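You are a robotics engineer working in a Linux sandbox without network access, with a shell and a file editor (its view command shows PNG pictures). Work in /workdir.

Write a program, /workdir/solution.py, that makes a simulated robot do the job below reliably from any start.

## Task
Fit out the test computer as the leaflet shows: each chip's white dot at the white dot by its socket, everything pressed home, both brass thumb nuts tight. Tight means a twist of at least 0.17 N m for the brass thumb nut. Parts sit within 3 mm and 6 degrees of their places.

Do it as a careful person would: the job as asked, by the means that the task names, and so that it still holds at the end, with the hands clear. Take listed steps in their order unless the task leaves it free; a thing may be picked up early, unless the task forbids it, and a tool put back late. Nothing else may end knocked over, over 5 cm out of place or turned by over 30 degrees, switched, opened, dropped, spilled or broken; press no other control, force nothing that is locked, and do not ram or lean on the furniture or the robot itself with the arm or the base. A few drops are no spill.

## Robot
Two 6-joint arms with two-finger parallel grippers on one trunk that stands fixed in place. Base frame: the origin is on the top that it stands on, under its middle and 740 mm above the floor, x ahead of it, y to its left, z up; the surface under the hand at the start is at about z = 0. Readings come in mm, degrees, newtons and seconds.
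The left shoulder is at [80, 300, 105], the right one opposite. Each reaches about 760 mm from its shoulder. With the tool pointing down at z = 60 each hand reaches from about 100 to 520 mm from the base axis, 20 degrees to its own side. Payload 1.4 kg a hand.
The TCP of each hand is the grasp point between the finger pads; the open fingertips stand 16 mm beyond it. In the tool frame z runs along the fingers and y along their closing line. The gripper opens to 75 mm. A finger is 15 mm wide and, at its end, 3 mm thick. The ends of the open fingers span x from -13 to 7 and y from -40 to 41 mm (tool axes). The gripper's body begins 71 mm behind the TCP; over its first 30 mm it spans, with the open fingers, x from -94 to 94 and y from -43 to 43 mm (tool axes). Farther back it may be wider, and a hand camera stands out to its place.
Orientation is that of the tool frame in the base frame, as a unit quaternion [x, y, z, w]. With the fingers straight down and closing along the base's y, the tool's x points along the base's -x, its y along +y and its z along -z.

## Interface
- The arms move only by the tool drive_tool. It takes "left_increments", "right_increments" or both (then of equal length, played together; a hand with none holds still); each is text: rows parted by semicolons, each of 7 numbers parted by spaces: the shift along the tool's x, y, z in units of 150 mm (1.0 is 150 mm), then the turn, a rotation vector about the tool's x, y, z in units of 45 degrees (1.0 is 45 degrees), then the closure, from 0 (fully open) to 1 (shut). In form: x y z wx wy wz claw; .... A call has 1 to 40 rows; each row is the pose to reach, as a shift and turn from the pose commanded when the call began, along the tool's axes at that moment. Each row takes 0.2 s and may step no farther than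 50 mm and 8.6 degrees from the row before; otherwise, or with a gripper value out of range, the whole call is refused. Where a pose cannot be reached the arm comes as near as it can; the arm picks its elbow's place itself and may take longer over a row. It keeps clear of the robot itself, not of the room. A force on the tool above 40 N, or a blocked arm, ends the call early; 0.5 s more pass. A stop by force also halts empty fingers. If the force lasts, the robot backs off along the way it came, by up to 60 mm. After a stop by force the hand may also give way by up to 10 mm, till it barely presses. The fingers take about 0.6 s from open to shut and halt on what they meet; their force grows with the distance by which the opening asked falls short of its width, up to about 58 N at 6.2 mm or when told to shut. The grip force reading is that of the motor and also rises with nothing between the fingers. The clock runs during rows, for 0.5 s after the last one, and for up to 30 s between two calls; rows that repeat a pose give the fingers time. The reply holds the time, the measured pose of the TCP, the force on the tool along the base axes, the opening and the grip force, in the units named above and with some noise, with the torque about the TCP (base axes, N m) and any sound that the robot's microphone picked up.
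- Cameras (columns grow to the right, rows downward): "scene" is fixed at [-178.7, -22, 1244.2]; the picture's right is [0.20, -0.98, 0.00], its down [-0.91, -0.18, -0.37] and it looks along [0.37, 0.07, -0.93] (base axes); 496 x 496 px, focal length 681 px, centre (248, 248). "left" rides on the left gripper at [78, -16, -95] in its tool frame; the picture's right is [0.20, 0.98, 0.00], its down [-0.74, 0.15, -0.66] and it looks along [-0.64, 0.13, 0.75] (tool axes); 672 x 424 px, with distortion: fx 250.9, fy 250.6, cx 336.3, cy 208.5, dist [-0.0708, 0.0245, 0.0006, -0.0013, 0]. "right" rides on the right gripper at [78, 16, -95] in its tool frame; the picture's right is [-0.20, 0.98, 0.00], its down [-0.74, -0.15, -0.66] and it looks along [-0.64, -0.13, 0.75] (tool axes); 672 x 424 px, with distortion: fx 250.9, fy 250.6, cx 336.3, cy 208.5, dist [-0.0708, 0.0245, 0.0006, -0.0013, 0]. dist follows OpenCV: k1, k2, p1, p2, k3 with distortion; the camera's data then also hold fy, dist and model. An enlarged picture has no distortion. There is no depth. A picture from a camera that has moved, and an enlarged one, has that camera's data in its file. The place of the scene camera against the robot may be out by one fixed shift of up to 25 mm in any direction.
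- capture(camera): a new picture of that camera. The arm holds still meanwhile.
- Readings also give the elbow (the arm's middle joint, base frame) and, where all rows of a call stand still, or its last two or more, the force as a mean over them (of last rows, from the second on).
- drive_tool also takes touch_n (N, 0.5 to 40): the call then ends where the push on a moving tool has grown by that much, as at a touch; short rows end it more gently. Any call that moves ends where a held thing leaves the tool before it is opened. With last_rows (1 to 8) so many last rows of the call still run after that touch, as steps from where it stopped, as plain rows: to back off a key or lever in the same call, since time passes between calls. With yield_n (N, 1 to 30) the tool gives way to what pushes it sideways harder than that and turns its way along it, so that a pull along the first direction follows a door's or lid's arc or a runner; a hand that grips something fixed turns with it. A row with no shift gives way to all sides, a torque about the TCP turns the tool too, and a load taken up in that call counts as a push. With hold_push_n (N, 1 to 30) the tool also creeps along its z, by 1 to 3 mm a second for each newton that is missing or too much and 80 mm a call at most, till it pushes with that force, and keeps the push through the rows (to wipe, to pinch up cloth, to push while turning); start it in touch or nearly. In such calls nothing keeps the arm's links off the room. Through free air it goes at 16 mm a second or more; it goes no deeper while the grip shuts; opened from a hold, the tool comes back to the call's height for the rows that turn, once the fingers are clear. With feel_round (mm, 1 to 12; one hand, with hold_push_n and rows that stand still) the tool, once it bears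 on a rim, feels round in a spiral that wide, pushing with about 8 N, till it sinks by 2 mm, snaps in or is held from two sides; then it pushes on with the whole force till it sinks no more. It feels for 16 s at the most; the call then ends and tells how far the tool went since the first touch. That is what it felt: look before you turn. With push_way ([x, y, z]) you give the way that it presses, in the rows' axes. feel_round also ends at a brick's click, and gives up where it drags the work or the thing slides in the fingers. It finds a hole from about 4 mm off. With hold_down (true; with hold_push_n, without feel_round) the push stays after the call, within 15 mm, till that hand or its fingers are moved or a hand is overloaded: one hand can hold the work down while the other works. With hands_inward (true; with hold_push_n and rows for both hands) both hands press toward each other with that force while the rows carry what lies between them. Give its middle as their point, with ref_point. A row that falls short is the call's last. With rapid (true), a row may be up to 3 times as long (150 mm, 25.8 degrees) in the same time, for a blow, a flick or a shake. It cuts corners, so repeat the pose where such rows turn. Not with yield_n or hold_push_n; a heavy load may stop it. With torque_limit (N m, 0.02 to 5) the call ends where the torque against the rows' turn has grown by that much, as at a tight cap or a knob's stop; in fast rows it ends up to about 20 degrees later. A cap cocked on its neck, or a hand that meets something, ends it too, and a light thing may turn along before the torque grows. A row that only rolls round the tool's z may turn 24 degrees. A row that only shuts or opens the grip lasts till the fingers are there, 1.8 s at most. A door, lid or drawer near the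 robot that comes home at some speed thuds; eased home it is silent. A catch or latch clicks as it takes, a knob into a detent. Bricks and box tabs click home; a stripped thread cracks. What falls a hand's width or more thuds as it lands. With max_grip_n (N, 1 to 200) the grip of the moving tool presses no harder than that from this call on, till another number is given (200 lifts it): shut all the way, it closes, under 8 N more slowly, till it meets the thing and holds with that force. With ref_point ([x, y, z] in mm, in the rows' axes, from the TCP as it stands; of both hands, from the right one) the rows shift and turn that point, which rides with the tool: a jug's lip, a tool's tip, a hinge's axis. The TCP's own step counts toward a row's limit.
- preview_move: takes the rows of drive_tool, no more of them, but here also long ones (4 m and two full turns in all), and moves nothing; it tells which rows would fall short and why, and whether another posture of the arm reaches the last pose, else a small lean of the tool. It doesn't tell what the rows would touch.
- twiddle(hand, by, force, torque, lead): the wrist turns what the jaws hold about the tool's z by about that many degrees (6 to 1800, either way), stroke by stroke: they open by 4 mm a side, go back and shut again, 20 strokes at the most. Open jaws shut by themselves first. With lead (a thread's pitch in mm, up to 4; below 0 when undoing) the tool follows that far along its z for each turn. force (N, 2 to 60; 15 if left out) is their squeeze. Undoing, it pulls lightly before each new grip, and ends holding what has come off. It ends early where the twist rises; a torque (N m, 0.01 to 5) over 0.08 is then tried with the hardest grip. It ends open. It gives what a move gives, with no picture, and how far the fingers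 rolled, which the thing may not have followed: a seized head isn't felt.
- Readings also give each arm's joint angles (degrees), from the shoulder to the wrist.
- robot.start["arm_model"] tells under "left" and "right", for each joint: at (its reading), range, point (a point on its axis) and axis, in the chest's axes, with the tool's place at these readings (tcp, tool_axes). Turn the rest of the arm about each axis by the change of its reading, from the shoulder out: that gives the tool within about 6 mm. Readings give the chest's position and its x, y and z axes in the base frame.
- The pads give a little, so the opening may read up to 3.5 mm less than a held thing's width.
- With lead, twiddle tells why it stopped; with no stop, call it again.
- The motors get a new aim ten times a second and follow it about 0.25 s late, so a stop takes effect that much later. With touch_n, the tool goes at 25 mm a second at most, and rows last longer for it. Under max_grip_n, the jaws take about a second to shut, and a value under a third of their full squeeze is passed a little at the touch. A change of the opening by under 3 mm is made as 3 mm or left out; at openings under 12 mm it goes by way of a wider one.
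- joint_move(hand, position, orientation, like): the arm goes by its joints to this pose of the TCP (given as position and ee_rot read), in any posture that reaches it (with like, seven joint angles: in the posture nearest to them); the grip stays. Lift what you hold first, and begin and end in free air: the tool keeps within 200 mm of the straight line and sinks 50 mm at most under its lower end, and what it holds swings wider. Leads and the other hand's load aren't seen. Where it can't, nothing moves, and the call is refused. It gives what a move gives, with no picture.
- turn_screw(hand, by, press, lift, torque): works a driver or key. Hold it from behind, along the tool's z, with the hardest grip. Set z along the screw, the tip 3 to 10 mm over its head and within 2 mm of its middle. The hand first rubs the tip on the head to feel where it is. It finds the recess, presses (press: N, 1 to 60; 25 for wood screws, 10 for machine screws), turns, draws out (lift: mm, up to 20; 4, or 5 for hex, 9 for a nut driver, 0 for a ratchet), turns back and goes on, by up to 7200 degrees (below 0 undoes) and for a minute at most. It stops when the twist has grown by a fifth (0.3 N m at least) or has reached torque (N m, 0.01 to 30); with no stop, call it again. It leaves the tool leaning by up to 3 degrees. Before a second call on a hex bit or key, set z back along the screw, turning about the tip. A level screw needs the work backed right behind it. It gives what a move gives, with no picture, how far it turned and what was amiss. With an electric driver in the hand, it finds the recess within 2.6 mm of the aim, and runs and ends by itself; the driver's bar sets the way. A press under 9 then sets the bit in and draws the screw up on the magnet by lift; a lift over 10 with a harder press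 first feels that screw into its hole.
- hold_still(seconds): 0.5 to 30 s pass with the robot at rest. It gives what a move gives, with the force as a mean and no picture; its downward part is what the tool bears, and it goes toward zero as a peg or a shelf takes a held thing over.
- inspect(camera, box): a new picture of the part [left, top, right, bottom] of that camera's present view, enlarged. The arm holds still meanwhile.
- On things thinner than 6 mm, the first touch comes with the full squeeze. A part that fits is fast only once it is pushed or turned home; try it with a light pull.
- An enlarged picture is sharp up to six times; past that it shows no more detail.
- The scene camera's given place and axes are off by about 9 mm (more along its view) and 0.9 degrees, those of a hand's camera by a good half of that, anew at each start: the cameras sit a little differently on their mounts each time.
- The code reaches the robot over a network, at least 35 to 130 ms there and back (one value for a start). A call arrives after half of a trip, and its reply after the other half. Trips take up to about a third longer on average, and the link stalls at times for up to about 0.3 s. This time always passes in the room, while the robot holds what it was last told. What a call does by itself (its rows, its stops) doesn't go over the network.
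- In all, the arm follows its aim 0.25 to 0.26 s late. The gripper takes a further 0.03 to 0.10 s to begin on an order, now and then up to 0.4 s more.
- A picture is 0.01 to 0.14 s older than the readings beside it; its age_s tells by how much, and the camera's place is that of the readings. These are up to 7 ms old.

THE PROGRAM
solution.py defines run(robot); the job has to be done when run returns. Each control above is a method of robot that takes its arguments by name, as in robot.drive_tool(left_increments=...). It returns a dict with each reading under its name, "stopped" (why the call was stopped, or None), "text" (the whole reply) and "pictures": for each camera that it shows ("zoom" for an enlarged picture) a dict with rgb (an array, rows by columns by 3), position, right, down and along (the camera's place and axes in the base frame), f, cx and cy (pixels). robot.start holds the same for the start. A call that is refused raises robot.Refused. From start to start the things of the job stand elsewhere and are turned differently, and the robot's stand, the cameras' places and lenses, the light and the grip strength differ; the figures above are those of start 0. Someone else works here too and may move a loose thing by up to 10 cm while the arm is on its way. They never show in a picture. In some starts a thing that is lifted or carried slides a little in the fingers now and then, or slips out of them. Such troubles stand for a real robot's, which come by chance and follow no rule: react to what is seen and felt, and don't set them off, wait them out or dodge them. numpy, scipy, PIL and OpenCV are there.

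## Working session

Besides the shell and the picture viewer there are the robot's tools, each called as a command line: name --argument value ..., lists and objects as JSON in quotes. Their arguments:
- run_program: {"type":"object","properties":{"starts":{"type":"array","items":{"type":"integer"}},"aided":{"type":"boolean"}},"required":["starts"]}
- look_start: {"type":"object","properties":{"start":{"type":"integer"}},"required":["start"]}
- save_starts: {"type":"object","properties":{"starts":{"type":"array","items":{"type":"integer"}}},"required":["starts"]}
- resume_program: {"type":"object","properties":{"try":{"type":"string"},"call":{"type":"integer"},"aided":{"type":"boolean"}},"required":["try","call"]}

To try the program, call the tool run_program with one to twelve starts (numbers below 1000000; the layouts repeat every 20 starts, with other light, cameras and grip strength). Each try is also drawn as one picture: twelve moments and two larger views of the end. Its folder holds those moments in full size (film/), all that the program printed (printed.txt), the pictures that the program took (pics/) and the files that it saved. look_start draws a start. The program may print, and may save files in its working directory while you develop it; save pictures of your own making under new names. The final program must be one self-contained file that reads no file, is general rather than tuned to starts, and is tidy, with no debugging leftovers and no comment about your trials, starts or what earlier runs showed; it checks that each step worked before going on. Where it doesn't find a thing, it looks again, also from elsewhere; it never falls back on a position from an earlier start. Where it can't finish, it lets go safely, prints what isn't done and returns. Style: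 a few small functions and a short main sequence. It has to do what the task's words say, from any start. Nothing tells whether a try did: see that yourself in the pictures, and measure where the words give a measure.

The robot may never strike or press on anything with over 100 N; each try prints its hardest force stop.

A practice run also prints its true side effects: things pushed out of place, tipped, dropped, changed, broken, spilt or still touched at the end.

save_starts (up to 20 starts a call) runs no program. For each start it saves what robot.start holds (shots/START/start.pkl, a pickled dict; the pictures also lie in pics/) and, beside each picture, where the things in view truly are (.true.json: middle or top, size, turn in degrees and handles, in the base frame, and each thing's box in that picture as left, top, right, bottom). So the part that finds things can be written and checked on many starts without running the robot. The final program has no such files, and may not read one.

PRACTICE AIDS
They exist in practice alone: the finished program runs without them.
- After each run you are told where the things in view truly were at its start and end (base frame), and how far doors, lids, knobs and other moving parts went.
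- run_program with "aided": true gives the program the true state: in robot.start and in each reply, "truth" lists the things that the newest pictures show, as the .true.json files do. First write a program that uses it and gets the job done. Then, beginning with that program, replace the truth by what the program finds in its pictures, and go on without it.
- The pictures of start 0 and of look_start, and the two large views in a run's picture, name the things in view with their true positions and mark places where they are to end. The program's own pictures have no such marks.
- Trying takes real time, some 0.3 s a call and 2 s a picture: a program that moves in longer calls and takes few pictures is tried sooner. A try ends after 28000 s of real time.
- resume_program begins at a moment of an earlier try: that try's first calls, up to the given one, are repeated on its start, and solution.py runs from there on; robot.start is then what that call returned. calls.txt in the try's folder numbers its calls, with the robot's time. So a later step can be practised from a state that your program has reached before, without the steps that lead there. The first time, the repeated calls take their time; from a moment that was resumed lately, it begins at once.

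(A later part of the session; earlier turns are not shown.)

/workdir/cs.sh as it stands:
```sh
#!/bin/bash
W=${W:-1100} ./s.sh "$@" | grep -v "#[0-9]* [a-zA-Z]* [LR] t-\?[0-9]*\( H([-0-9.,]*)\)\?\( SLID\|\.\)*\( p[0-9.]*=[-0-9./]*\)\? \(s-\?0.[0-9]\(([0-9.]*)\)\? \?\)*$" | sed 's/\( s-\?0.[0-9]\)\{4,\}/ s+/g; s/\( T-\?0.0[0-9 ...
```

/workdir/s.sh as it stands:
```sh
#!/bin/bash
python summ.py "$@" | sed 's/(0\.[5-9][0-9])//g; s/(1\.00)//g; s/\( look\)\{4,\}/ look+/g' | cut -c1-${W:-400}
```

run_program --starts '[143,140,125,145,146,147,148,149,151,153,157,158]' --aided true

```text
start 143: the program ran to its end; ended at 2118 s after 1059 calls; force stops 0; side effects: none; picture: runs/079_start143/film.png
truly, at the start (base frame, mm): card clamp bar middle [488.0, 53.0, 4.0], turned 132.0 degrees; test rom chip middle [217.0, 614.0, 16.0], turned 78.0 degrees; heat sink middle [456.0, 429.0, 6.0], turned -64.0 degrees; blade fuse middle [437.0, 571.0, 3.0], turned -161.0 degrees; memory module middle [164.0, 63.0, 20.0], turned -83.0 degrees; memory module middle [191.0, 67.0, 20.0], turned -83.0 degrees; memory module middle [219.0, 70.0, 20.0], turned -83.0 degrees; memory module middle [247.0, 74.0, 20.0], turned -83.0 degrees; blue plug-in card middle [316.0, 83.0, 41.0], turned -83.0 degrees; yellow plug-in card middle [350.0, 87.0, 41.0], turned -83.0 degrees; red plug-in card middle [282.0, 79.0, 41.0], turned -83.0 degrees; brass thumb nut middle [477.0, 266.0, 7.0], turned -99.0 degrees; brass thumb nut middle [464.0, 174.0, 7.0], turned -57.0 degrees; lever unit middle [440.0, -295.0, 41.0], turned -82.0 degrees; test computer board middle [315.0, 330.0, 51.0], turned -90.0 degrees; encoder board middle [445.0, -400.0, 21.0], turned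 -90.0 degrees
truly, at the end (base frame, mm): card clamp bar middle [361.0, 386.0, 90.0], turned 90.0 degrees; processor chip middle [277.0, 418.0, 20.0], turned -90.0 degrees; video chip middle [277.0, 346.0, 20.0], turned -90.0 degrees; test rom chip middle [277.0, 233.0, 20.0], turned -90.0 degrees; test rom chip middle [277.0, 284.0, 20.0], turned -90.0 degrees; clock chip middle [237.0, 422.0, 23.0], turned -90.0 degrees; heat sink middle [277.0, 346.0, 29.0], turned 90.0 degrees; blade fuse middle [239.0, 314.0, 27.0], turned -90.0 degrees; blade fuse middle [239.0, 356.0, 27.0], turned -90.0 degrees; memory module middle [352.0, 262.0, 29.0], turned -90.0 degrees; memory module middle [400.0, 262.0, 29.0], turned -90.0 degrees; memory module middle [376.0, 262.0, 29.0], turned -90.0 degrees; memory module middle [328.0, 262.0, 29.0], turned -90.0 degrees; blue plug-in card middle [334.0, 385.0, 52.0], turned -90.0 degrees; yellow plug-in card middle [360.0, 385.0, 52.0], turned -90.0 degrees; red plug-in card middle [386.0, 385.0, 52.0], turned -90.0 degrees
steps done 18
calls 1059 robot s 2118 real 1354 (in calls 973) cpu 153

start 140: the program ran to its end; ended at 2327 s after 1080 calls; force stops 0; side effects: none; picture: runs/079_start140/film.png
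truly, at the start (base frame, mm): card clamp bar middle [471.0, 128.0, 4.0], turned -160.0 degrees; processor chip middle [260.0, 240.0, 16.0], turned -68.0 degrees; video chip middle [328.0, 312.0, 16.0], turned 112.0 degrees; test rom chip middle [232.0, 308.0, 16.0], turned 112.0 degrees; test rom chip middle [276.0, 319.0, 16.0], turned -68.0 degrees; clock chip middle [338.0, 227.0, 9.0], turned 161.0 degrees; heat sink middle [466.0, 234.0, 6.0], turned -108.0 degrees; blade fuse middle [135.0, 266.0, 3.0], turned -176.0 degrees; blade fuse middle [367.0, 178.0, 3.0], turned -164.0 degrees; memory module middle [184.0, -258.0, 20.0], turned -79.0 degrees; memory module middle [211.0, -252.0, 20.0], turned -79.0 degrees; memory module middle [239.0, -247.0, 20.0], turned -79.0 degrees; memory module middle [266.0, -242.0, 20.0], turned -79.0 degrees; blue plug-in card middle [335.0, -229.0, 41.0], turned -79.0 degrees; yellow plug-in card middle [368.0, -222.0, 41.0], turned -79.0 degrees; red plug-in card middle [301.0, -235.0, 41.0], turned -79.0 degrees
truly, at the end (base frame, mm): card clamp bar middle [362.0, 84.0, 90.0], turned -90.0 degrees; processor chip middle [278.0, 118.0, 20.0], turned -90.0 degrees; video chip middle [277.0, 46.0, 20.0], turned -90.0 degrees; test rom chip middle [277.0, -67.0, 20.0], turned -90.0 degrees; test rom chip middle [277.0, -16.0, 20.0], turned -90.0 degrees; clock chip middle [238.0, 122.0, 23.0], turned -91.0 degrees; heat sink middle [277.0, 46.0, 29.0], turned -91.0 degrees; blade fuse middle [239.0, 14.0, 27.0], turned -90.0 degrees; blade fuse middle [239.0, 56.0, 27.0], turned -90.0 degrees; memory module middle [328.0, -38.0, 29.0], turned -90.0 degrees; memory module middle [352.0, -38.0, 29.0], turned -90.0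 degrees; memory module middle [376.0, -38.0, 29.0], turned -90.0 degrees; memory module middle [400.0, -38.0, 29.0], turned -90.0 degrees; blue plug-in card middle [334.0, 85.0, 52.0], turned -90.0 degrees; yellow plug-in card middle [360.0, 85.0, 52.0], turned -90.0 degrees; red plug-in card middle [386.0, 85.0, 52.0], turned -90.0 degrees
steps done 18
calls 1080 robot s 2327 real 1413 (in calls 1053) cpu 146

start 125: the program ran to its end; ended at 2415 s after 1159 calls; force stops 0; side effects: none; picture: runs/079_start125/film.png
truly, at the start (base frame, mm): card clamp bar middle [464.0, 65.0, 4.0], turned -12.0 degrees; processor chip middle [233.0, 273.0, 16.0], turned -97.0 degrees; video chip middle [328.0, 302.0, 16.0], turned 83.0 degrees; test rom chip middle [243.0, 346.0, 16.0], turned 83.0 degrees; test rom chip middle [287.0, 334.0, 16.0], turned -97.0 degrees; clock chip middle [278.0, 266.0, 18.0], turned -97.0 degrees; heat sink middle [487.0, 285.0, 6.0], turned -128.0 degrees; blade fuse middle [489.0, 213.0, 3.0], turned 84.0 degrees; blade fuse middle [86.0, 84.0, 3.0], turned 151.0 degrees; memory module middle [269.0, -258.0, 20.0], turned -74.0 degrees; memory module middle [295.0, -251.0, 20.0], turned -74.0 degrees; memory module middle [322.0, -243.0, 20.0], turned -74.0 degrees; memory module middle [349.0, -235.0, 20.0], turned -74.0 degrees; blue plug-in card middle [416.0, -216.0, 41.0], turned -74.0 degrees; yellow plug-in card middle [449.0, -206.0, 41.0], turned -74.0 degrees; red plug-in card middle [384.0, -225.0, 41.0], turned -74.0 degrees
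truly, at the end (base frame, mm): card clamp bar middle [361.0, 86.0, 90.0], turned 90.0 degrees; processor chip middle [277.0, 118.0, 20.0], turned -90.0 degrees; video chip middle [277.0, 46.0, 20.0], turned -90.0 degrees; test rom chip middle [277.0, -67.0, 20.0], turned -89.0 degrees; test rom chip middle [277.0, -16.0, 20.0], turned -90.0 degrees; clock chip middle [237.0, 122.0, 23.0], turned -89.0 degrees; heat sink middle [277.0, 46.0, 29.0], turned 90.0 degrees; blade fuse middle [239.0, 14.0, 27.0], turned -90.0 degrees; blade fuse middle [239.0, 56.0, 27.0], turned -90.0 degrees; memory module middle [328.0, -37.0, 29.0], turned -90.0 degrees; memory module middle [352.0, -37.0, 29.0], turned -90.0 degrees; memory module middle [376.0, -37.0, 29.0], turned -90.0 degrees; memory module middle [400.0, -37.0, 29.0], turned -90.0 degrees; blue plug-in card middle [334.0, 85.0, 52.0], turned -90.0 degrees; yellow plug-in card middle [360.0, 86.0, 52.0], turned -90.0 degrees; red plug-in card middle [386.0, 85.0, 52.0], turned -90.0 degrees
steps done 18
calls 1159 robot s 2415 real 1485 (in calls 1108) cpu 161

start 145: the program ran to its end; ended at 2178 s after 1072 calls; force stops 1, the hardest at 40 N; side effects: none; picture: runs/079_start145/film.png
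truly, at the start (base frame, mm): card clamp bar middle [464.0, 65.0, 4.0], turned -12.0 degrees; processor chip middle [233.0, 273.0, 16.0], turned -97.0 degrees; video chip middle [328.0, 302.0, 16.0], turned 83.0 degrees; test rom chip middle [243.0, 346.0, 16.0], turned 83.0 degrees; test rom chip middle [287.0, 334.0, 16.0], turned -97.0 degrees; clock chip middle [278.0, 266.0, 18.0], turned -97.0 degrees; heat sink middle [487.0, 285.0, 6.0], turned -128.0 degrees; blade fuse middle [489.0, 213.0, 3.0], turned 84.0 degrees; blade fuse middle [86.0, 84.0, 3.0], turned 151.0 degrees; memory module middle [269.0, -258.0, 20.0], turned -74.0 degrees; memory module middle [295.0, -251.0, 20.0], turned -74.0 degrees; memory module middle [322.0, -243.0, 20.0], turned -74.0 degrees; memory module middle [349.0, -235.0, 20.0], turned -74.0 degrees; blue plug-in card middle [416.0, -216.0, 41.0], turned -74.0 degrees; yellow plug-in card middle [449.0, -206.0, 41.0], turned -74.0 degrees; red plug-in card middle [384.0, -225.0, 41.0], turned -74.0 degrees
truly, at the end (base frame, mm): card clamp bar middle [362.0, 85.0, 90.0], turned 90.0 degrees; processor chip middle [277.0, 118.0, 20.0], turned -90.0 degrees; video chip middle [277.0, 46.0, 20.0], turned -90.0 degrees; test rom chip middle [277.0, -67.0, 20.0], turned -90.0 degrees; test rom chip middle [277.0, -16.0, 20.0], turned -90.0 degrees; clock chip middle [237.0, 122.0, 23.0], turned -90.0 degrees; heat sink middle [277.0, 46.0, 29.0], turned 90.0 degrees; blade fuse middle [239.0, 14.0, 27.0], turned 90.0 degrees; blade fuse middle [239.0, 56.0, 27.0], turned -90.0 degrees; memory module middle [328.0, -37.0, 29.0], turned -90.0 degrees; memory module middle [352.0, -37.0, 29.0], turned -90.0 degrees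; memory module middle [400.0, -37.0, 29.0], turned -90.0 degrees; memory module middle [376.0, -37.0, 29.0], turned -90.0 degrees; blue plug-in card middle [334.0, 85.0, 52.0], turned -90.0 degrees; yellow plug-in card middle [360.0, 85.0, 52.0], turned -90.0 degrees; red plug-in card middle [386.0, 85.0, 52.0], turned -90.0 degrees
steps done 18
calls 1072 robot s 2178 real 1362 (in calls 1017) cpu 136

start 146: the program ran to its end; ended at 2209 s after 1063 calls; force stops 1, the hardest at 40 N; side effects: none; picture: runs/079_start146/film.png
truly, at the start (base frame, mm): card clamp bar middle [451.0, 63.0, 4.0], turned 2.0 degrees; processor chip middle [203.0, 226.0, 16.0], turned -93.0 degrees; video chip middle [295.0, 262.0, 16.0], turned 87.0 degrees; test rom chip middle [207.0, 300.0, 16.0], turned 87.0 degrees; test rom chip middle [251.0, 290.0, 16.0], turned -93.0 degrees; clock chip middle [248.0, 222.0, 18.0], turned -93.0 degrees; heat sink middle [459.0, 330.0, 6.0], turned 49.0 degrees; blade fuse middle [147.0, 27.0, 3.0], turned 143.0 degrees; blade fuse middle [151.0, 112.0, 3.0], turned 65.0 degrees; memory module middle [146.0, -208.0, 20.0], turned -89.0 degrees; memory module middle [174.0, -208.0, 20.0], turned -89.0 degrees; memory module middle [202.0, -208.0, 20.0], turned -89.0 degrees; memory module middle [230.0, -208.0, 20.0], turned -89.0 degrees; blue plug-in card middle [300.0, -207.0, 41.0], turned -89.0 degrees; yellow plug-in card middle [334.0, -207.0, 41.0], turned -89.0 degrees; red plug-in card middle [266.0, -207.0, 41.0], turned -89.0 degrees
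truly, at the end (base frame, mm): card clamp bar middle [362.0, 86.0, 90.0], turned 90.0 degrees; processor chip middle [277.0, 118.0, 20.0], turned -90.0 degrees; test rom chip middle [277.0, -67.0, 20.0], turned -90.0 degrees; test rom chip middle [277.0, -16.0, 20.0], turned -90.0 degrees; clock chip middle [237.0, 122.0, 23.0], turned -90.0 degrees; heat sink middle [277.0, 46.0, 29.0], turned -90.0 degrees; blade fuse middle [239.0, 14.0, 27.0], turned -90.0 degrees; blade fuse middle [239.0, 56.0, 27.0], turned 90.0 degrees; memory module middle [328.0, -38.0, 29.0], turned -90.0 degrees; memory module middle [352.0, -37.0, 29.0], turned -90.0 degrees; memory module middle [376.0, -37.0, 29.0], turned -90.0 degrees; memory module middle [400.0, -37.0, 29.0], turned -90.0 degrees; blue plug-in card middle [334.0, 85.0, 52.0], turned -90.0 degrees; yellow plug-in card middle [360.0, 85.0, 52.0], turned -90.0 degrees; red plug-in card middle [386.0, 85.0, 52.0], turned -90.0 degrees; brass thumb nut middle [410.0, 85.0, 101.0], turned -70.0 degrees
steps done 18
calls 1063 robot s 2209 real 1442 (in calls 1073) cpu 156

start 147: the program ran to its end; ended at 2226 s after 1078 calls; force stops 0; side effects: none; picture: runs/079_start147/film.png
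truly, at the start (base frame, mm): card clamp bar middle [471.0, 41.0, 4.0], turned -23.0 degrees; processor chip middle [243.0, 260.0, 16.0], turned -87.0 degrees; video chip middle [331.0, 305.0, 16.0], turned 93.0 degrees; test rom chip middle [240.0, 334.0, 16.0], turned 93.0 degrees; test rom chip middle [285.0, 329.0, 16.0], turned -87.0 degrees; clock chip middle [312.0, 244.0, 19.0], turned 154.0 degrees; heat sink middle [475.0, 259.0, 6.0], turned 94.0 degrees; blade fuse middle [180.0, 313.0, 3.0], turned -113.0 degrees; blade fuse middle [92.0, 89.0, 3.0], turned 68.0 degrees; memory module middle [202.0, -192.0, 20.0], turned -98.0 degrees; memory module middle [230.0, -195.0, 20.0], turned -98.0 degrees; memory module middle [257.0, -199.0, 20.0], turned -98.0 degrees; memory module middle [285.0, -203.0, 20.0], turned -98.0 degrees; blue plug-in card middle [354.0, -212.0, 41.0], turned -98.0 degrees; yellow plug-in card middle [388.0, -217.0, 41.0], turned -98.0 degrees; red plug-in card middle [321.0, -208.0, 41.0], turned -98.0 degrees
truly, at the end (base frame, mm): card clamp bar middle [361.0, 84.0, 90.0], turned 90.0 degrees; processor chip middle [277.0, 118.0, 20.0], turned -90.0 degrees; video chip middle [277.0, 46.0, 20.0], turned -90.0 degrees; test rom chip middle [277.0, -67.0, 20.0], turned -90.0 degrees; test rom chip middle [277.0, -16.0, 20.0], turned -90.0 degrees; clock chip middle [237.0, 122.0, 23.0], turned -90.0 degrees; heat sink middle [277.0, 46.0, 29.0], turned -90.0 degrees; blade fuse middle [239.0, 14.0, 27.0], turned -90.0 degrees; blade fuse middle [239.0, 56.0, 27.0], turned -90.0 degrees; memory module middle [328.0, -38.0, 29.0], turned -90.0 degrees; memory module middle [352.0, -38.0, 29.0], turned -90.0 degrees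; memory module middle [376.0, -38.0, 29.0], turned -90.0 degrees; memory module middle [400.0, -38.0, 29.0], turned -90.0 degrees; blue plug-in card middle [334.0, 85.0, 52.0], turned -90.0 degrees; yellow plug-in card middle [360.0, 85.0, 52.0], turned -90.0 degrees; red plug-in card middle [386.0, 85.0, 52.0], turned -90.0 degrees
steps done 18
calls 1078 robot s 2226 real 1366 (in calls 1008) cpu 142

start 148: the program ran to its end; ended at 2162 s after 1104 calls; force stops 0; side effects: none; picture: runs/079_start148/film.png
truly, at the start (base frame, mm): card clamp bar middle [472.0, 277.0, 4.0], turned 11.0 degrees; processor chip middle [240.0, 422.0, 16.0], turned -90.0 degrees; video chip middle [330.0, 463.0, 16.0], turned 90.0 degrees; test rom chip middle [240.0, 496.0, 16.0], turned 90.0 degrees; test rom chip middle [285.0, 489.0, 16.0], turned -90.0 degrees; clock chip middle [305.0, 407.0, 12.0], turned 106.0 degrees; heat sink middle [463.0, 471.0, 6.0], turned -91.0 degrees; blade fuse middle [328.0, 574.0, 3.0], turned -137.0 degrees; blade fuse middle [273.0, 568.0, 3.0], turned 95.0 degrees; memory module middle [218.0, -53.0, 20.0], turned -76.0 degrees; memory module middle [245.0, -46.0, 20.0], turned -76.0 degrees; memory module middle [272.0, -40.0, 20.0], turned -76.0 degrees; memory module middle [300.0, -33.0, 20.0], turned -76.0 degrees; blue plug-in card middle [367.0, -17.0, 41.0], turned -76.0 degrees; yellow plug-in card middle [400.0, -9.0, 41.0], turned -76.0 degrees; red plug-in card middle [334.0, -25.0, 41.0], turned -76.0 degrees
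truly, at the end (base frame, mm): card clamp bar middle [362.0, 284.0, 90.0], turned 90.0 degrees; processor chip middle [277.0, 318.0, 20.0], turned -90.0 degrees; test rom chip middle [277.0, 184.0, 20.0], turned -90.0 degrees; test rom chip middle [277.0, 133.0, 20.0], turned -90.0 degrees; clock chip middle [237.0, 322.0, 23.0], turned -90.0 degrees; heat sink middle [277.0, 246.0, 29.0], turned -90.0 degrees; blade fuse middle [239.0, 256.0, 27.0], turned 90.0 degrees; blade fuse middle [239.0, 214.0, 27.0], turned 90.0 degrees; memory module middle [400.0, 162.0, 29.0], turned -90.0 degrees; memory module middle [376.0, 162.0, 29.0], turned -90.0 degrees; memory module middle [352.0, 162.0, 29.0], turned -90.0 degrees; memory module middle [328.0, 162.0, 29.0], turned -90.0 degrees; blue plug-in card middle [334.0, 285.0, 52.0], turned -90.0 degrees; yellow plug-in card middle [360.0, 285.0, 52.0], turned -90.0 degrees; red plug-in card middle [386.0, 285.0, 52.0], turned -90.0 degrees; brass thumb nut middle [410.0, 285.0, 101.0], turned -82.0 degrees
steps done 18
calls 1104 robot s 2162 real 1364 (in calls 1017) cpu 139

start 149: the program ran to its end; ended at 2202 s after 1077 calls; force stops 0; side effects: none; picture: runs/079_start149/film.png
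truly, at the start (base frame, mm): card clamp bar middle [466.0, 159.0, 4.0], turned 174.0 degrees; processor chip middle [240.0, 222.0, 16.0], turned -90.0 degrees; video chip middle [330.0, 263.0, 16.0], turned 90.0 degrees; test rom chip middle [240.0, 296.0, 16.0], turned 90.0 degrees; test rom chip middle [285.0, 289.0, 16.0], turned -90.0 degrees; clock chip middle [285.0, 221.0, 18.0], turned -90.0 degrees; heat sink middle [340.0, 380.0, 6.0], turned 10.0 degrees; blade fuse middle [129.0, 319.0, 3.0], turned 87.0 degrees; blade fuse middle [363.0, 181.0, 3.0], turned -69.0 degrees; memory module middle [180.0, -194.0, 20.0], turned -102.0 degrees; memory module middle [208.0, -200.0, 20.0], turned -102.0 degrees; memory module middle [235.0, -206.0, 20.0], turned -102.0 degrees; memory module middle [262.0, -211.0, 20.0], turned -102.0 degrees; blue plug-in card middle [331.0, -225.0, 41.0], turned -102.0 degrees; yellow plug-in card middle [364.0, -232.0, 41.0], turned -102.0 degrees; red plug-in card middle [297.0, -219.0, 41.0], turned -102.0 degrees
truly, at the end (base frame, mm): card clamp bar middle [362.0, 85.0, 90.0], turned -90.0 degrees; processor chip middle [277.0, 118.0, 20.0], turned -90.0 degrees; video chip middle [277.0, 46.0, 20.0], turned -90.0 degrees; test rom chip middle [277.0, -67.0, 20.0], turned -90.0 degrees; test rom chip middle [277.0, -16.0, 20.0], turned -90.0 degrees; clock chip middle [237.0, 122.0, 23.0], turned -90.0 degrees; heat sink middle [277.0, 46.0, 29.0], turned -90.0 degrees; blade fuse middle [239.0, 56.0, 27.0], turned 90.0 degrees; blade fuse middle [239.0, 14.0, 27.0], turned -90.0 degrees; memory module middle [328.0, -37.0, 29.0], turned -90.0 degrees; memory module middle [352.0, -37.0, 29.0], turned -90.0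 degrees; memory module middle [376.0, -37.0, 29.0], turned -90.0 degrees; memory module middle [400.0, -37.0, 29.0], turned -90.0 degrees; blue plug-in card middle [334.0, 86.0, 52.0], turned -90.0 degrees; yellow plug-in card middle [360.0, 85.0, 52.0], turned -90.0 degrees; red plug-in card middle [386.0, 85.0, 52.0], turned -90.0 degrees
steps done 18
calls 1077 robot s 2202 real 1358 (in calls 1001) cpu 138

start 151: the program ran to its end; ended at 1710 s after 796 calls; force stops 0; side effects: pc fuse on the floor; picture: runs/079_start151/film.png
truly, at the start (base frame, mm): card clamp bar middle [83.0, 100.0, 4.0], turned 127.0 degrees; processor chip middle [172.0, 376.0, 16.0], turned -83.0 degrees; video chip middle [257.0, 427.0, 16.0], turned 97.0 degrees; clock chip middle [217.0, 380.0, 18.0], turned -83.0 degrees; heat sink middle [413.0, 299.0, 6.0], turned -165.0 degrees; blade fuse middle [-23.0, 412.0, 3.0], turned -52.0 degrees; blade fuse middle [126.0, 233.0, 3.0], turned 89.0 degrees; memory module middle [167.0, -54.0, 20.0], turned -108.0 degrees; memory module middle [194.0, -63.0, 20.0], turned -108.0 degrees; memory module middle [221.0, -71.0, 20.0], turned -108.0 degrees; memory module middle [247.0, -80.0, 20.0], turned -108.0 degrees; blue plug-in card middle [314.0, -101.0, 41.0], turned -108.0 degrees; yellow plug-in card middle [346.0, -111.0, 41.0], turned -108.0 degrees; red plug-in card middle [281.0, -91.0, 41.0], turned -108.0 degrees; brass thumb nut middle [403.0, 111.0, 7.0], turned -23.0 degrees; brass thumb nut middle [429.0, 1.0, 7.0], turned -70.0 degrees
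truly, at the end (base frame, mm): card clamp bar middle [83.0, 100.0, 4.0], turned 127.0 degrees; processor chip middle [227.0, 268.0, 20.0], turned -90.0 degrees; video chip middle [227.0, 196.0, 20.0], turned -90.0 degrees; test rom chip middle [227.0, 134.0, 20.0], turned -90.0 degrees; test rom chip middle [227.0, 83.0, 20.0], turned -90.0 degrees; clock chip middle [187.0, 272.0, 23.0], turned -90.0 degrees; heat sink middle [413.0, 299.0, 6.0], turned -165.0 degrees; blade fuse middle [189.0, 206.0, 26.0], turned 90.0 degrees; memory module middle [167.0, -54.0, 20.0], turned -108.0 degrees; brass thumb nut middle [403.0, 111.0, 7.0], turned -23.0 degrees; brass thumb nut middle [429.0, 1.0, 7.0], turned -70.0 degrees; control panel middle [305.0, -288.0, 28.0], turned 0.0 degrees; panel rest middle [305.0, -288.0, 13.0], turned 0.0 degrees; test computer board middle [265.0, 180.0, 51.0], turned -90.0 degrees; leaflet middle [560.0, 203.0, 133.0], turned -90.0 degrees; lever unit middle [390.0, -445.0, 41.0], turned -82.0 degrees
stopped the fuse can't be fitted (no fuse is in sight)
steps done 6
calls 796 robot s 1710 real 1098 (in calls 561) cpu 250

start 153: the program ran to its end; ended at 2048 s after 999 calls; force stops 0; side effects: none; picture: runs/079_start153/film.png
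truly, at the start (base frame, mm): card clamp bar middle [467.0, 111.0, 4.0], turned 20.0 degrees; processor chip middle [244.0, 211.0, 16.0], turned -86.0 degrees; video chip middle [331.0, 257.0, 16.0], turned 94.0 degrees; test rom chip middle [239.0, 284.0, 16.0], turned 94.0 degrees; test rom chip middle [285.0, 280.0, 16.0], turned -86.0 degrees; clock chip middle [289.0, 212.0, 18.0], turned -86.0 degrees; heat sink middle [474.0, 253.0, 6.0], turned -95.0 degrees; blade fuse middle [256.0, 391.0, 3.0], turned -31.0 degrees; blade fuse middle [164.0, 208.0, 3.0], turned -29.0 degrees; memory module middle [159.0, -190.0, 20.0], turned -86.0 degrees; memory module middle [187.0, -188.0, 20.0], turned -86.0 degrees; memory module middle [215.0, -186.0, 20.0], turned -86.0 degrees; memory module middle [242.0, -184.0, 20.0], turned -86.0 degrees; blue plug-in card middle [312.0, -179.0, 41.0], turned -86.0 degrees; yellow plug-in card middle [346.0, -177.0, 41.0], turned -86.0 degrees; red plug-in card middle [278.0, -181.0, 41.0], turned -86.0 degrees
truly, at the end (base frame, mm): card clamp bar middle [361.0, 85.0, 90.0], turned 90.0 degrees; processor chip middle [277.0, 118.0, 20.0], turned -90.0 degrees; video chip middle [277.0, 46.0, 20.0], turned -90.0 degrees; test rom chip middle [277.0, -67.0, 20.0], turned -90.0 degrees; test rom chip middle [277.0, -16.0, 20.0], turned -90.0 degrees; clock chip middle [237.0, 122.0, 23.0], turned -90.0 degrees; heat sink middle [277.0, 46.0, 29.0], turned 90.0 degrees; blade fuse middle [239.0, 14.0, 27.0], turned -90.0 degrees; blade fuse middle [239.0, 56.0, 27.0], turned -90.0 degrees; memory module middle [328.0, -38.0, 29.0], turned -90.0 degrees; memory module middle [352.0, -38.0, 29.0], turned -90.0 degrees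; memory module middle [376.0, -38.0, 29.0], turned -90.0 degrees; memory module middle [400.0, -38.0, 29.0], turned -90.0 degrees; blue plug-in card middle [334.0, 85.0, 52.0], turned -90.0 degrees; yellow plug-in card middle [360.0, 85.0, 52.0], turned -90.0 degrees; red plug-in card middle [386.0, 85.0, 52.0], turned -90.0 degrees
steps done 18
calls 999 robot s 2048 real 1269 (in calls 940) cpu 128

start 157: the program ran to its end; ended at 1999 s after 1001 calls; force stops 0; side effects: none; picture: runs/079_start157/film.png
truly, at the start (base frame, mm): card clamp bar middle [451.0, 208.0, 4.0], turned 5.0 degrees; processor chip middle [197.0, 369.0, 16.0], turned -93.0 degrees; video chip middle [289.0, 404.0, 16.0], turned 87.0 degrees; test rom chip middle [201.0, 442.0, 16.0], turned 87.0 degrees; test rom chip middle [246.0, 433.0, 16.0], turned -93.0 degrees; clock chip middle [242.0, 365.0, 18.0], turned -93.0 degrees; heat sink middle [413.0, 514.0, 6.0], turned 10.0 degrees; blade fuse middle [418.0, 357.0, 3.0], turned -165.0 degrees; blade fuse middle [337.0, 498.0, 3.0], turned -59.0 degrees; memory module middle [165.0, -73.0, 20.0], turned -82.0 degrees; memory module middle [193.0, -69.0, 20.0], turned -82.0 degrees; memory module middle [221.0, -65.0, 20.0], turned -82.0 degrees; memory module middle [249.0, -61.0, 20.0], turned -82.0 degrees; blue plug-in card middle [318.0, -52.0, 41.0], turned -82.0 degrees; yellow plug-in card middle [351.0, -47.0, 41.0], turned -82.0 degrees; red plug-in card middle [284.0, -56.0, 41.0], turned -82.0 degrees
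truly, at the end (base frame, mm): card clamp bar middle [360.0, 235.0, 90.0], turned 90.0 degrees; processor chip middle [277.0, 268.0, 20.0], turned -90.0 degrees; video chip middle [277.0, 196.0, 20.0], turned -90.0 degrees; test rom chip middle [277.0, 134.0, 20.0], turned -90.0 degrees; test rom chip middle [277.0, 83.0, 20.0], turned -90.0 degrees; clock chip middle [237.0, 272.0, 23.0], turned -90.0 degrees; heat sink middle [277.0, 196.0, 29.0], turned -90.0 degrees; blade fuse middle [239.0, 206.0, 27.0], turned 90.0 degrees; blade fuse middle [239.0, 164.0, 27.0], turned -90.0 degrees; memory module middle [400.0, 112.0, 29.0], turned -90.0 degrees; memory module middle [376.0, 112.0, 29.0], turned -90.0 degrees; memory module middle [352.0, 112.0, 29.0], turned -90.0 degrees; memory module middle [328.0, 112.0, 29.0], turned -90.0 degrees; blue plug-in card middle [334.0, 235.0, 52.0], turned -90.0 degrees; yellow plug-in card middle [360.0, 235.0, 52.0], turned -90.0 degrees; red plug-in card middle [386.0, 235.0, 52.0], turned -90.0 degrees
steps done 18
calls 1001 robot s 1999 real 1275 (in calls 942) cpu 133

start 158: the program ran to its end; ended at 2179 s after 1098 calls; force stops 0; side effects: none; picture: runs/079_start158/film.png
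truly, at the start (base frame, mm): card clamp bar middle [469.0, 451.0, 4.0], turned -16.0 degrees; processor chip middle [240.0, 522.0, 16.0], turned -90.0 degrees; video chip middle [330.0, 563.0, 16.0], turned 90.0 degrees; test rom chip middle [240.0, 596.0, 16.0], turned 90.0 degrees; test rom chip middle [285.0, 589.0, 16.0], turned -90.0 degrees; clock chip middle [285.0, 521.0, 18.0], turned -90.0 degrees; heat sink middle [153.0, 441.0, 6.0], turned 42.0 degrees; blade fuse middle [461.0, 554.0, 3.0], turned -167.0 degrees; blade fuse middle [382.0, 699.0, 3.0], turned -23.0 degrees; memory module middle [198.0, 71.0, 20.0], turned -87.0 degrees; memory module middle [226.0, 73.0, 20.0], turned -87.0 degrees; memory module middle [254.0, 74.0, 20.0], turned -87.0 degrees; memory module middle [282.0, 76.0, 20.0], turned -87.0 degrees; blue plug-in card middle [351.0, 79.0, 41.0], turned -87.0 degrees; yellow plug-in card middle [385.0, 81.0, 41.0], turned -87.0 degrees; red plug-in card middle [317.0, 77.0, 41.0], turned -87.0 degrees
truly, at the end (base frame, mm): card clamp bar middle [362.0, 386.0, 90.0], turned -90.0 degrees; processor chip middle [277.0, 418.0, 20.0], turned -90.0 degrees; video chip middle [277.0, 346.0, 20.0], turned -90.0 degrees; test rom chip middle [277.0, 284.0, 20.0], turned -90.0 degrees; test rom chip middle [277.0, 233.0, 20.0], turned -90.0 degrees; clock chip middle [237.0, 422.0, 23.0], turned -90.0 degrees; heat sink middle [277.0, 346.0, 29.0], turned -90.0 degrees; blade fuse middle [239.0, 356.0, 27.0], turned -90.0 degrees; blade fuse middle [239.0, 314.0, 27.0], turned -90.0 degrees; memory module middle [376.0, 263.0, 29.0], turned -90.0 degrees; memory module middle [352.0, 262.0, 29.0], turned -90.0 degrees; blue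 plug-in card middle [334.0, 385.0, 52.0], turned -90.0 degrees; yellow plug-in card middle [360.0, 385.0, 52.0], turned -90.0 degrees; red plug-in card middle [386.0, 386.0, 52.0], turned -90.0 degrees; brass thumb nut middle [312.0, 385.0, 101.0], turned -131.0 degrees; brass thumb nut middle [410.0, 385.0, 101.0], turned -49.0 degrees
steps done 18
calls 1098 robot s 2178 real 1381 (in calls 1021) cpu 140
```

```bash
cd /workdir && W=430 ./cs.sh '079_*' | grep "==\|!!\|stopped"; grep -n "STEP\|CHECKPOINT" runs/079_start151/printed.txt | head -30; ls runs/079_start151
```

```text
== 079_start125
336 #6 fuse L(relay) t-30 !!@339 Lost('the fuse is not where it was') look+ L(DRAG) t0 look look L(relay) t-20 D(-1.4,-0.3) L t-0 D(2.0,0.8) H(-0.1,-0.2,-0.7) stood-88 H(-0.5,-1.0,-4.4) stood-32 H(-0.9,-0.0,-4.1) stood-4 H(-0.1,0.1,-0.4)... p20=1.0/5.5 s0.0
1010 #17 thumb R t-30 !!@1018 Lost('the thumb nut is not where it was') look look R t-30 D(-0.5,0.4) H(-1.2,1.5,-1.5)... SLID p-4=6.0 strokeleft..29 s5.7 s5.3 s4.7 s4.2 s3.5 s3.1 s2.4 s1.8 s1.1 s0.6 T0+ T0.17 T0.30 s0.3 T0.34
== 079_start140
== 079_start143
== 079_start145
580 #12 red R t-30 H(1.5,0.1,-0.5)... <stopped in row 21 (right hand)@612> p26=-0.4/6.3 s-0.6
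== 079_start146
680 #14 blue R t-30 H(0.8,-0.7,0.1)...... <stopped in row 20 (right hand)@727> p26=0.4/7.1 s0.3
== 079_start147
== 079_start148
== 079_start149
== 079_start151
360 #6 fuse L(DRAG) t-19 NOROUTE@371 look look L(DRAG) t-19 NOROUTE@386 NOROUTE@386 look look L(DRAG) t-19 NOROUTE@401 NOROUTE@401 look+ L(DRAG) t-19 NOROUTE@422 look+ L(DRAG) t-19 NOROUTE@465 look+ !!@477 Trouble("the fuse can't be brought to its seat") L(DRAG) t-19 NOROUTE@489 NOROUTE@489 look look look L(DRAG) t0 <None@507> look+ NOROUTE@537 look look NOROUTE@543 NOROUTE@543 look look look !!@552 Trouble('no fuse is in sigh
== 079_start153
== 079_start157
== 079_start158
351 #6 fuse L(relay) t-38 !!@354 Lost('the fuse is not where it was') look+ L(DRAG) t0 look look L(relay) t-30 D(2.8,4.2) D(0.3,-0.5) L t-0 !!@417 Trouble('the fingers do not get round the fuse') L(DRAG) t-0 look look L t-0 D(2.8,2.6) D(0.5,-0.3) H(-0.0,0.0,2.4) stood-65 H(0.1,1.3,-1.6) stood-6 H(-0.4,-0.2,-1.5)... p20=0.8/5.4 s0.7
calls.txt
cell.pkl
cell_112.pkl
cell_140.pkl
cell_172.pkl
cell_204.pkl
cell_233.pkl
cell_262.pkl
cell_360.pkl
drives.pkl
film
film.png
fits.pkl
log.txt
pics
printed.txt
seated.pkl
solution.py
```

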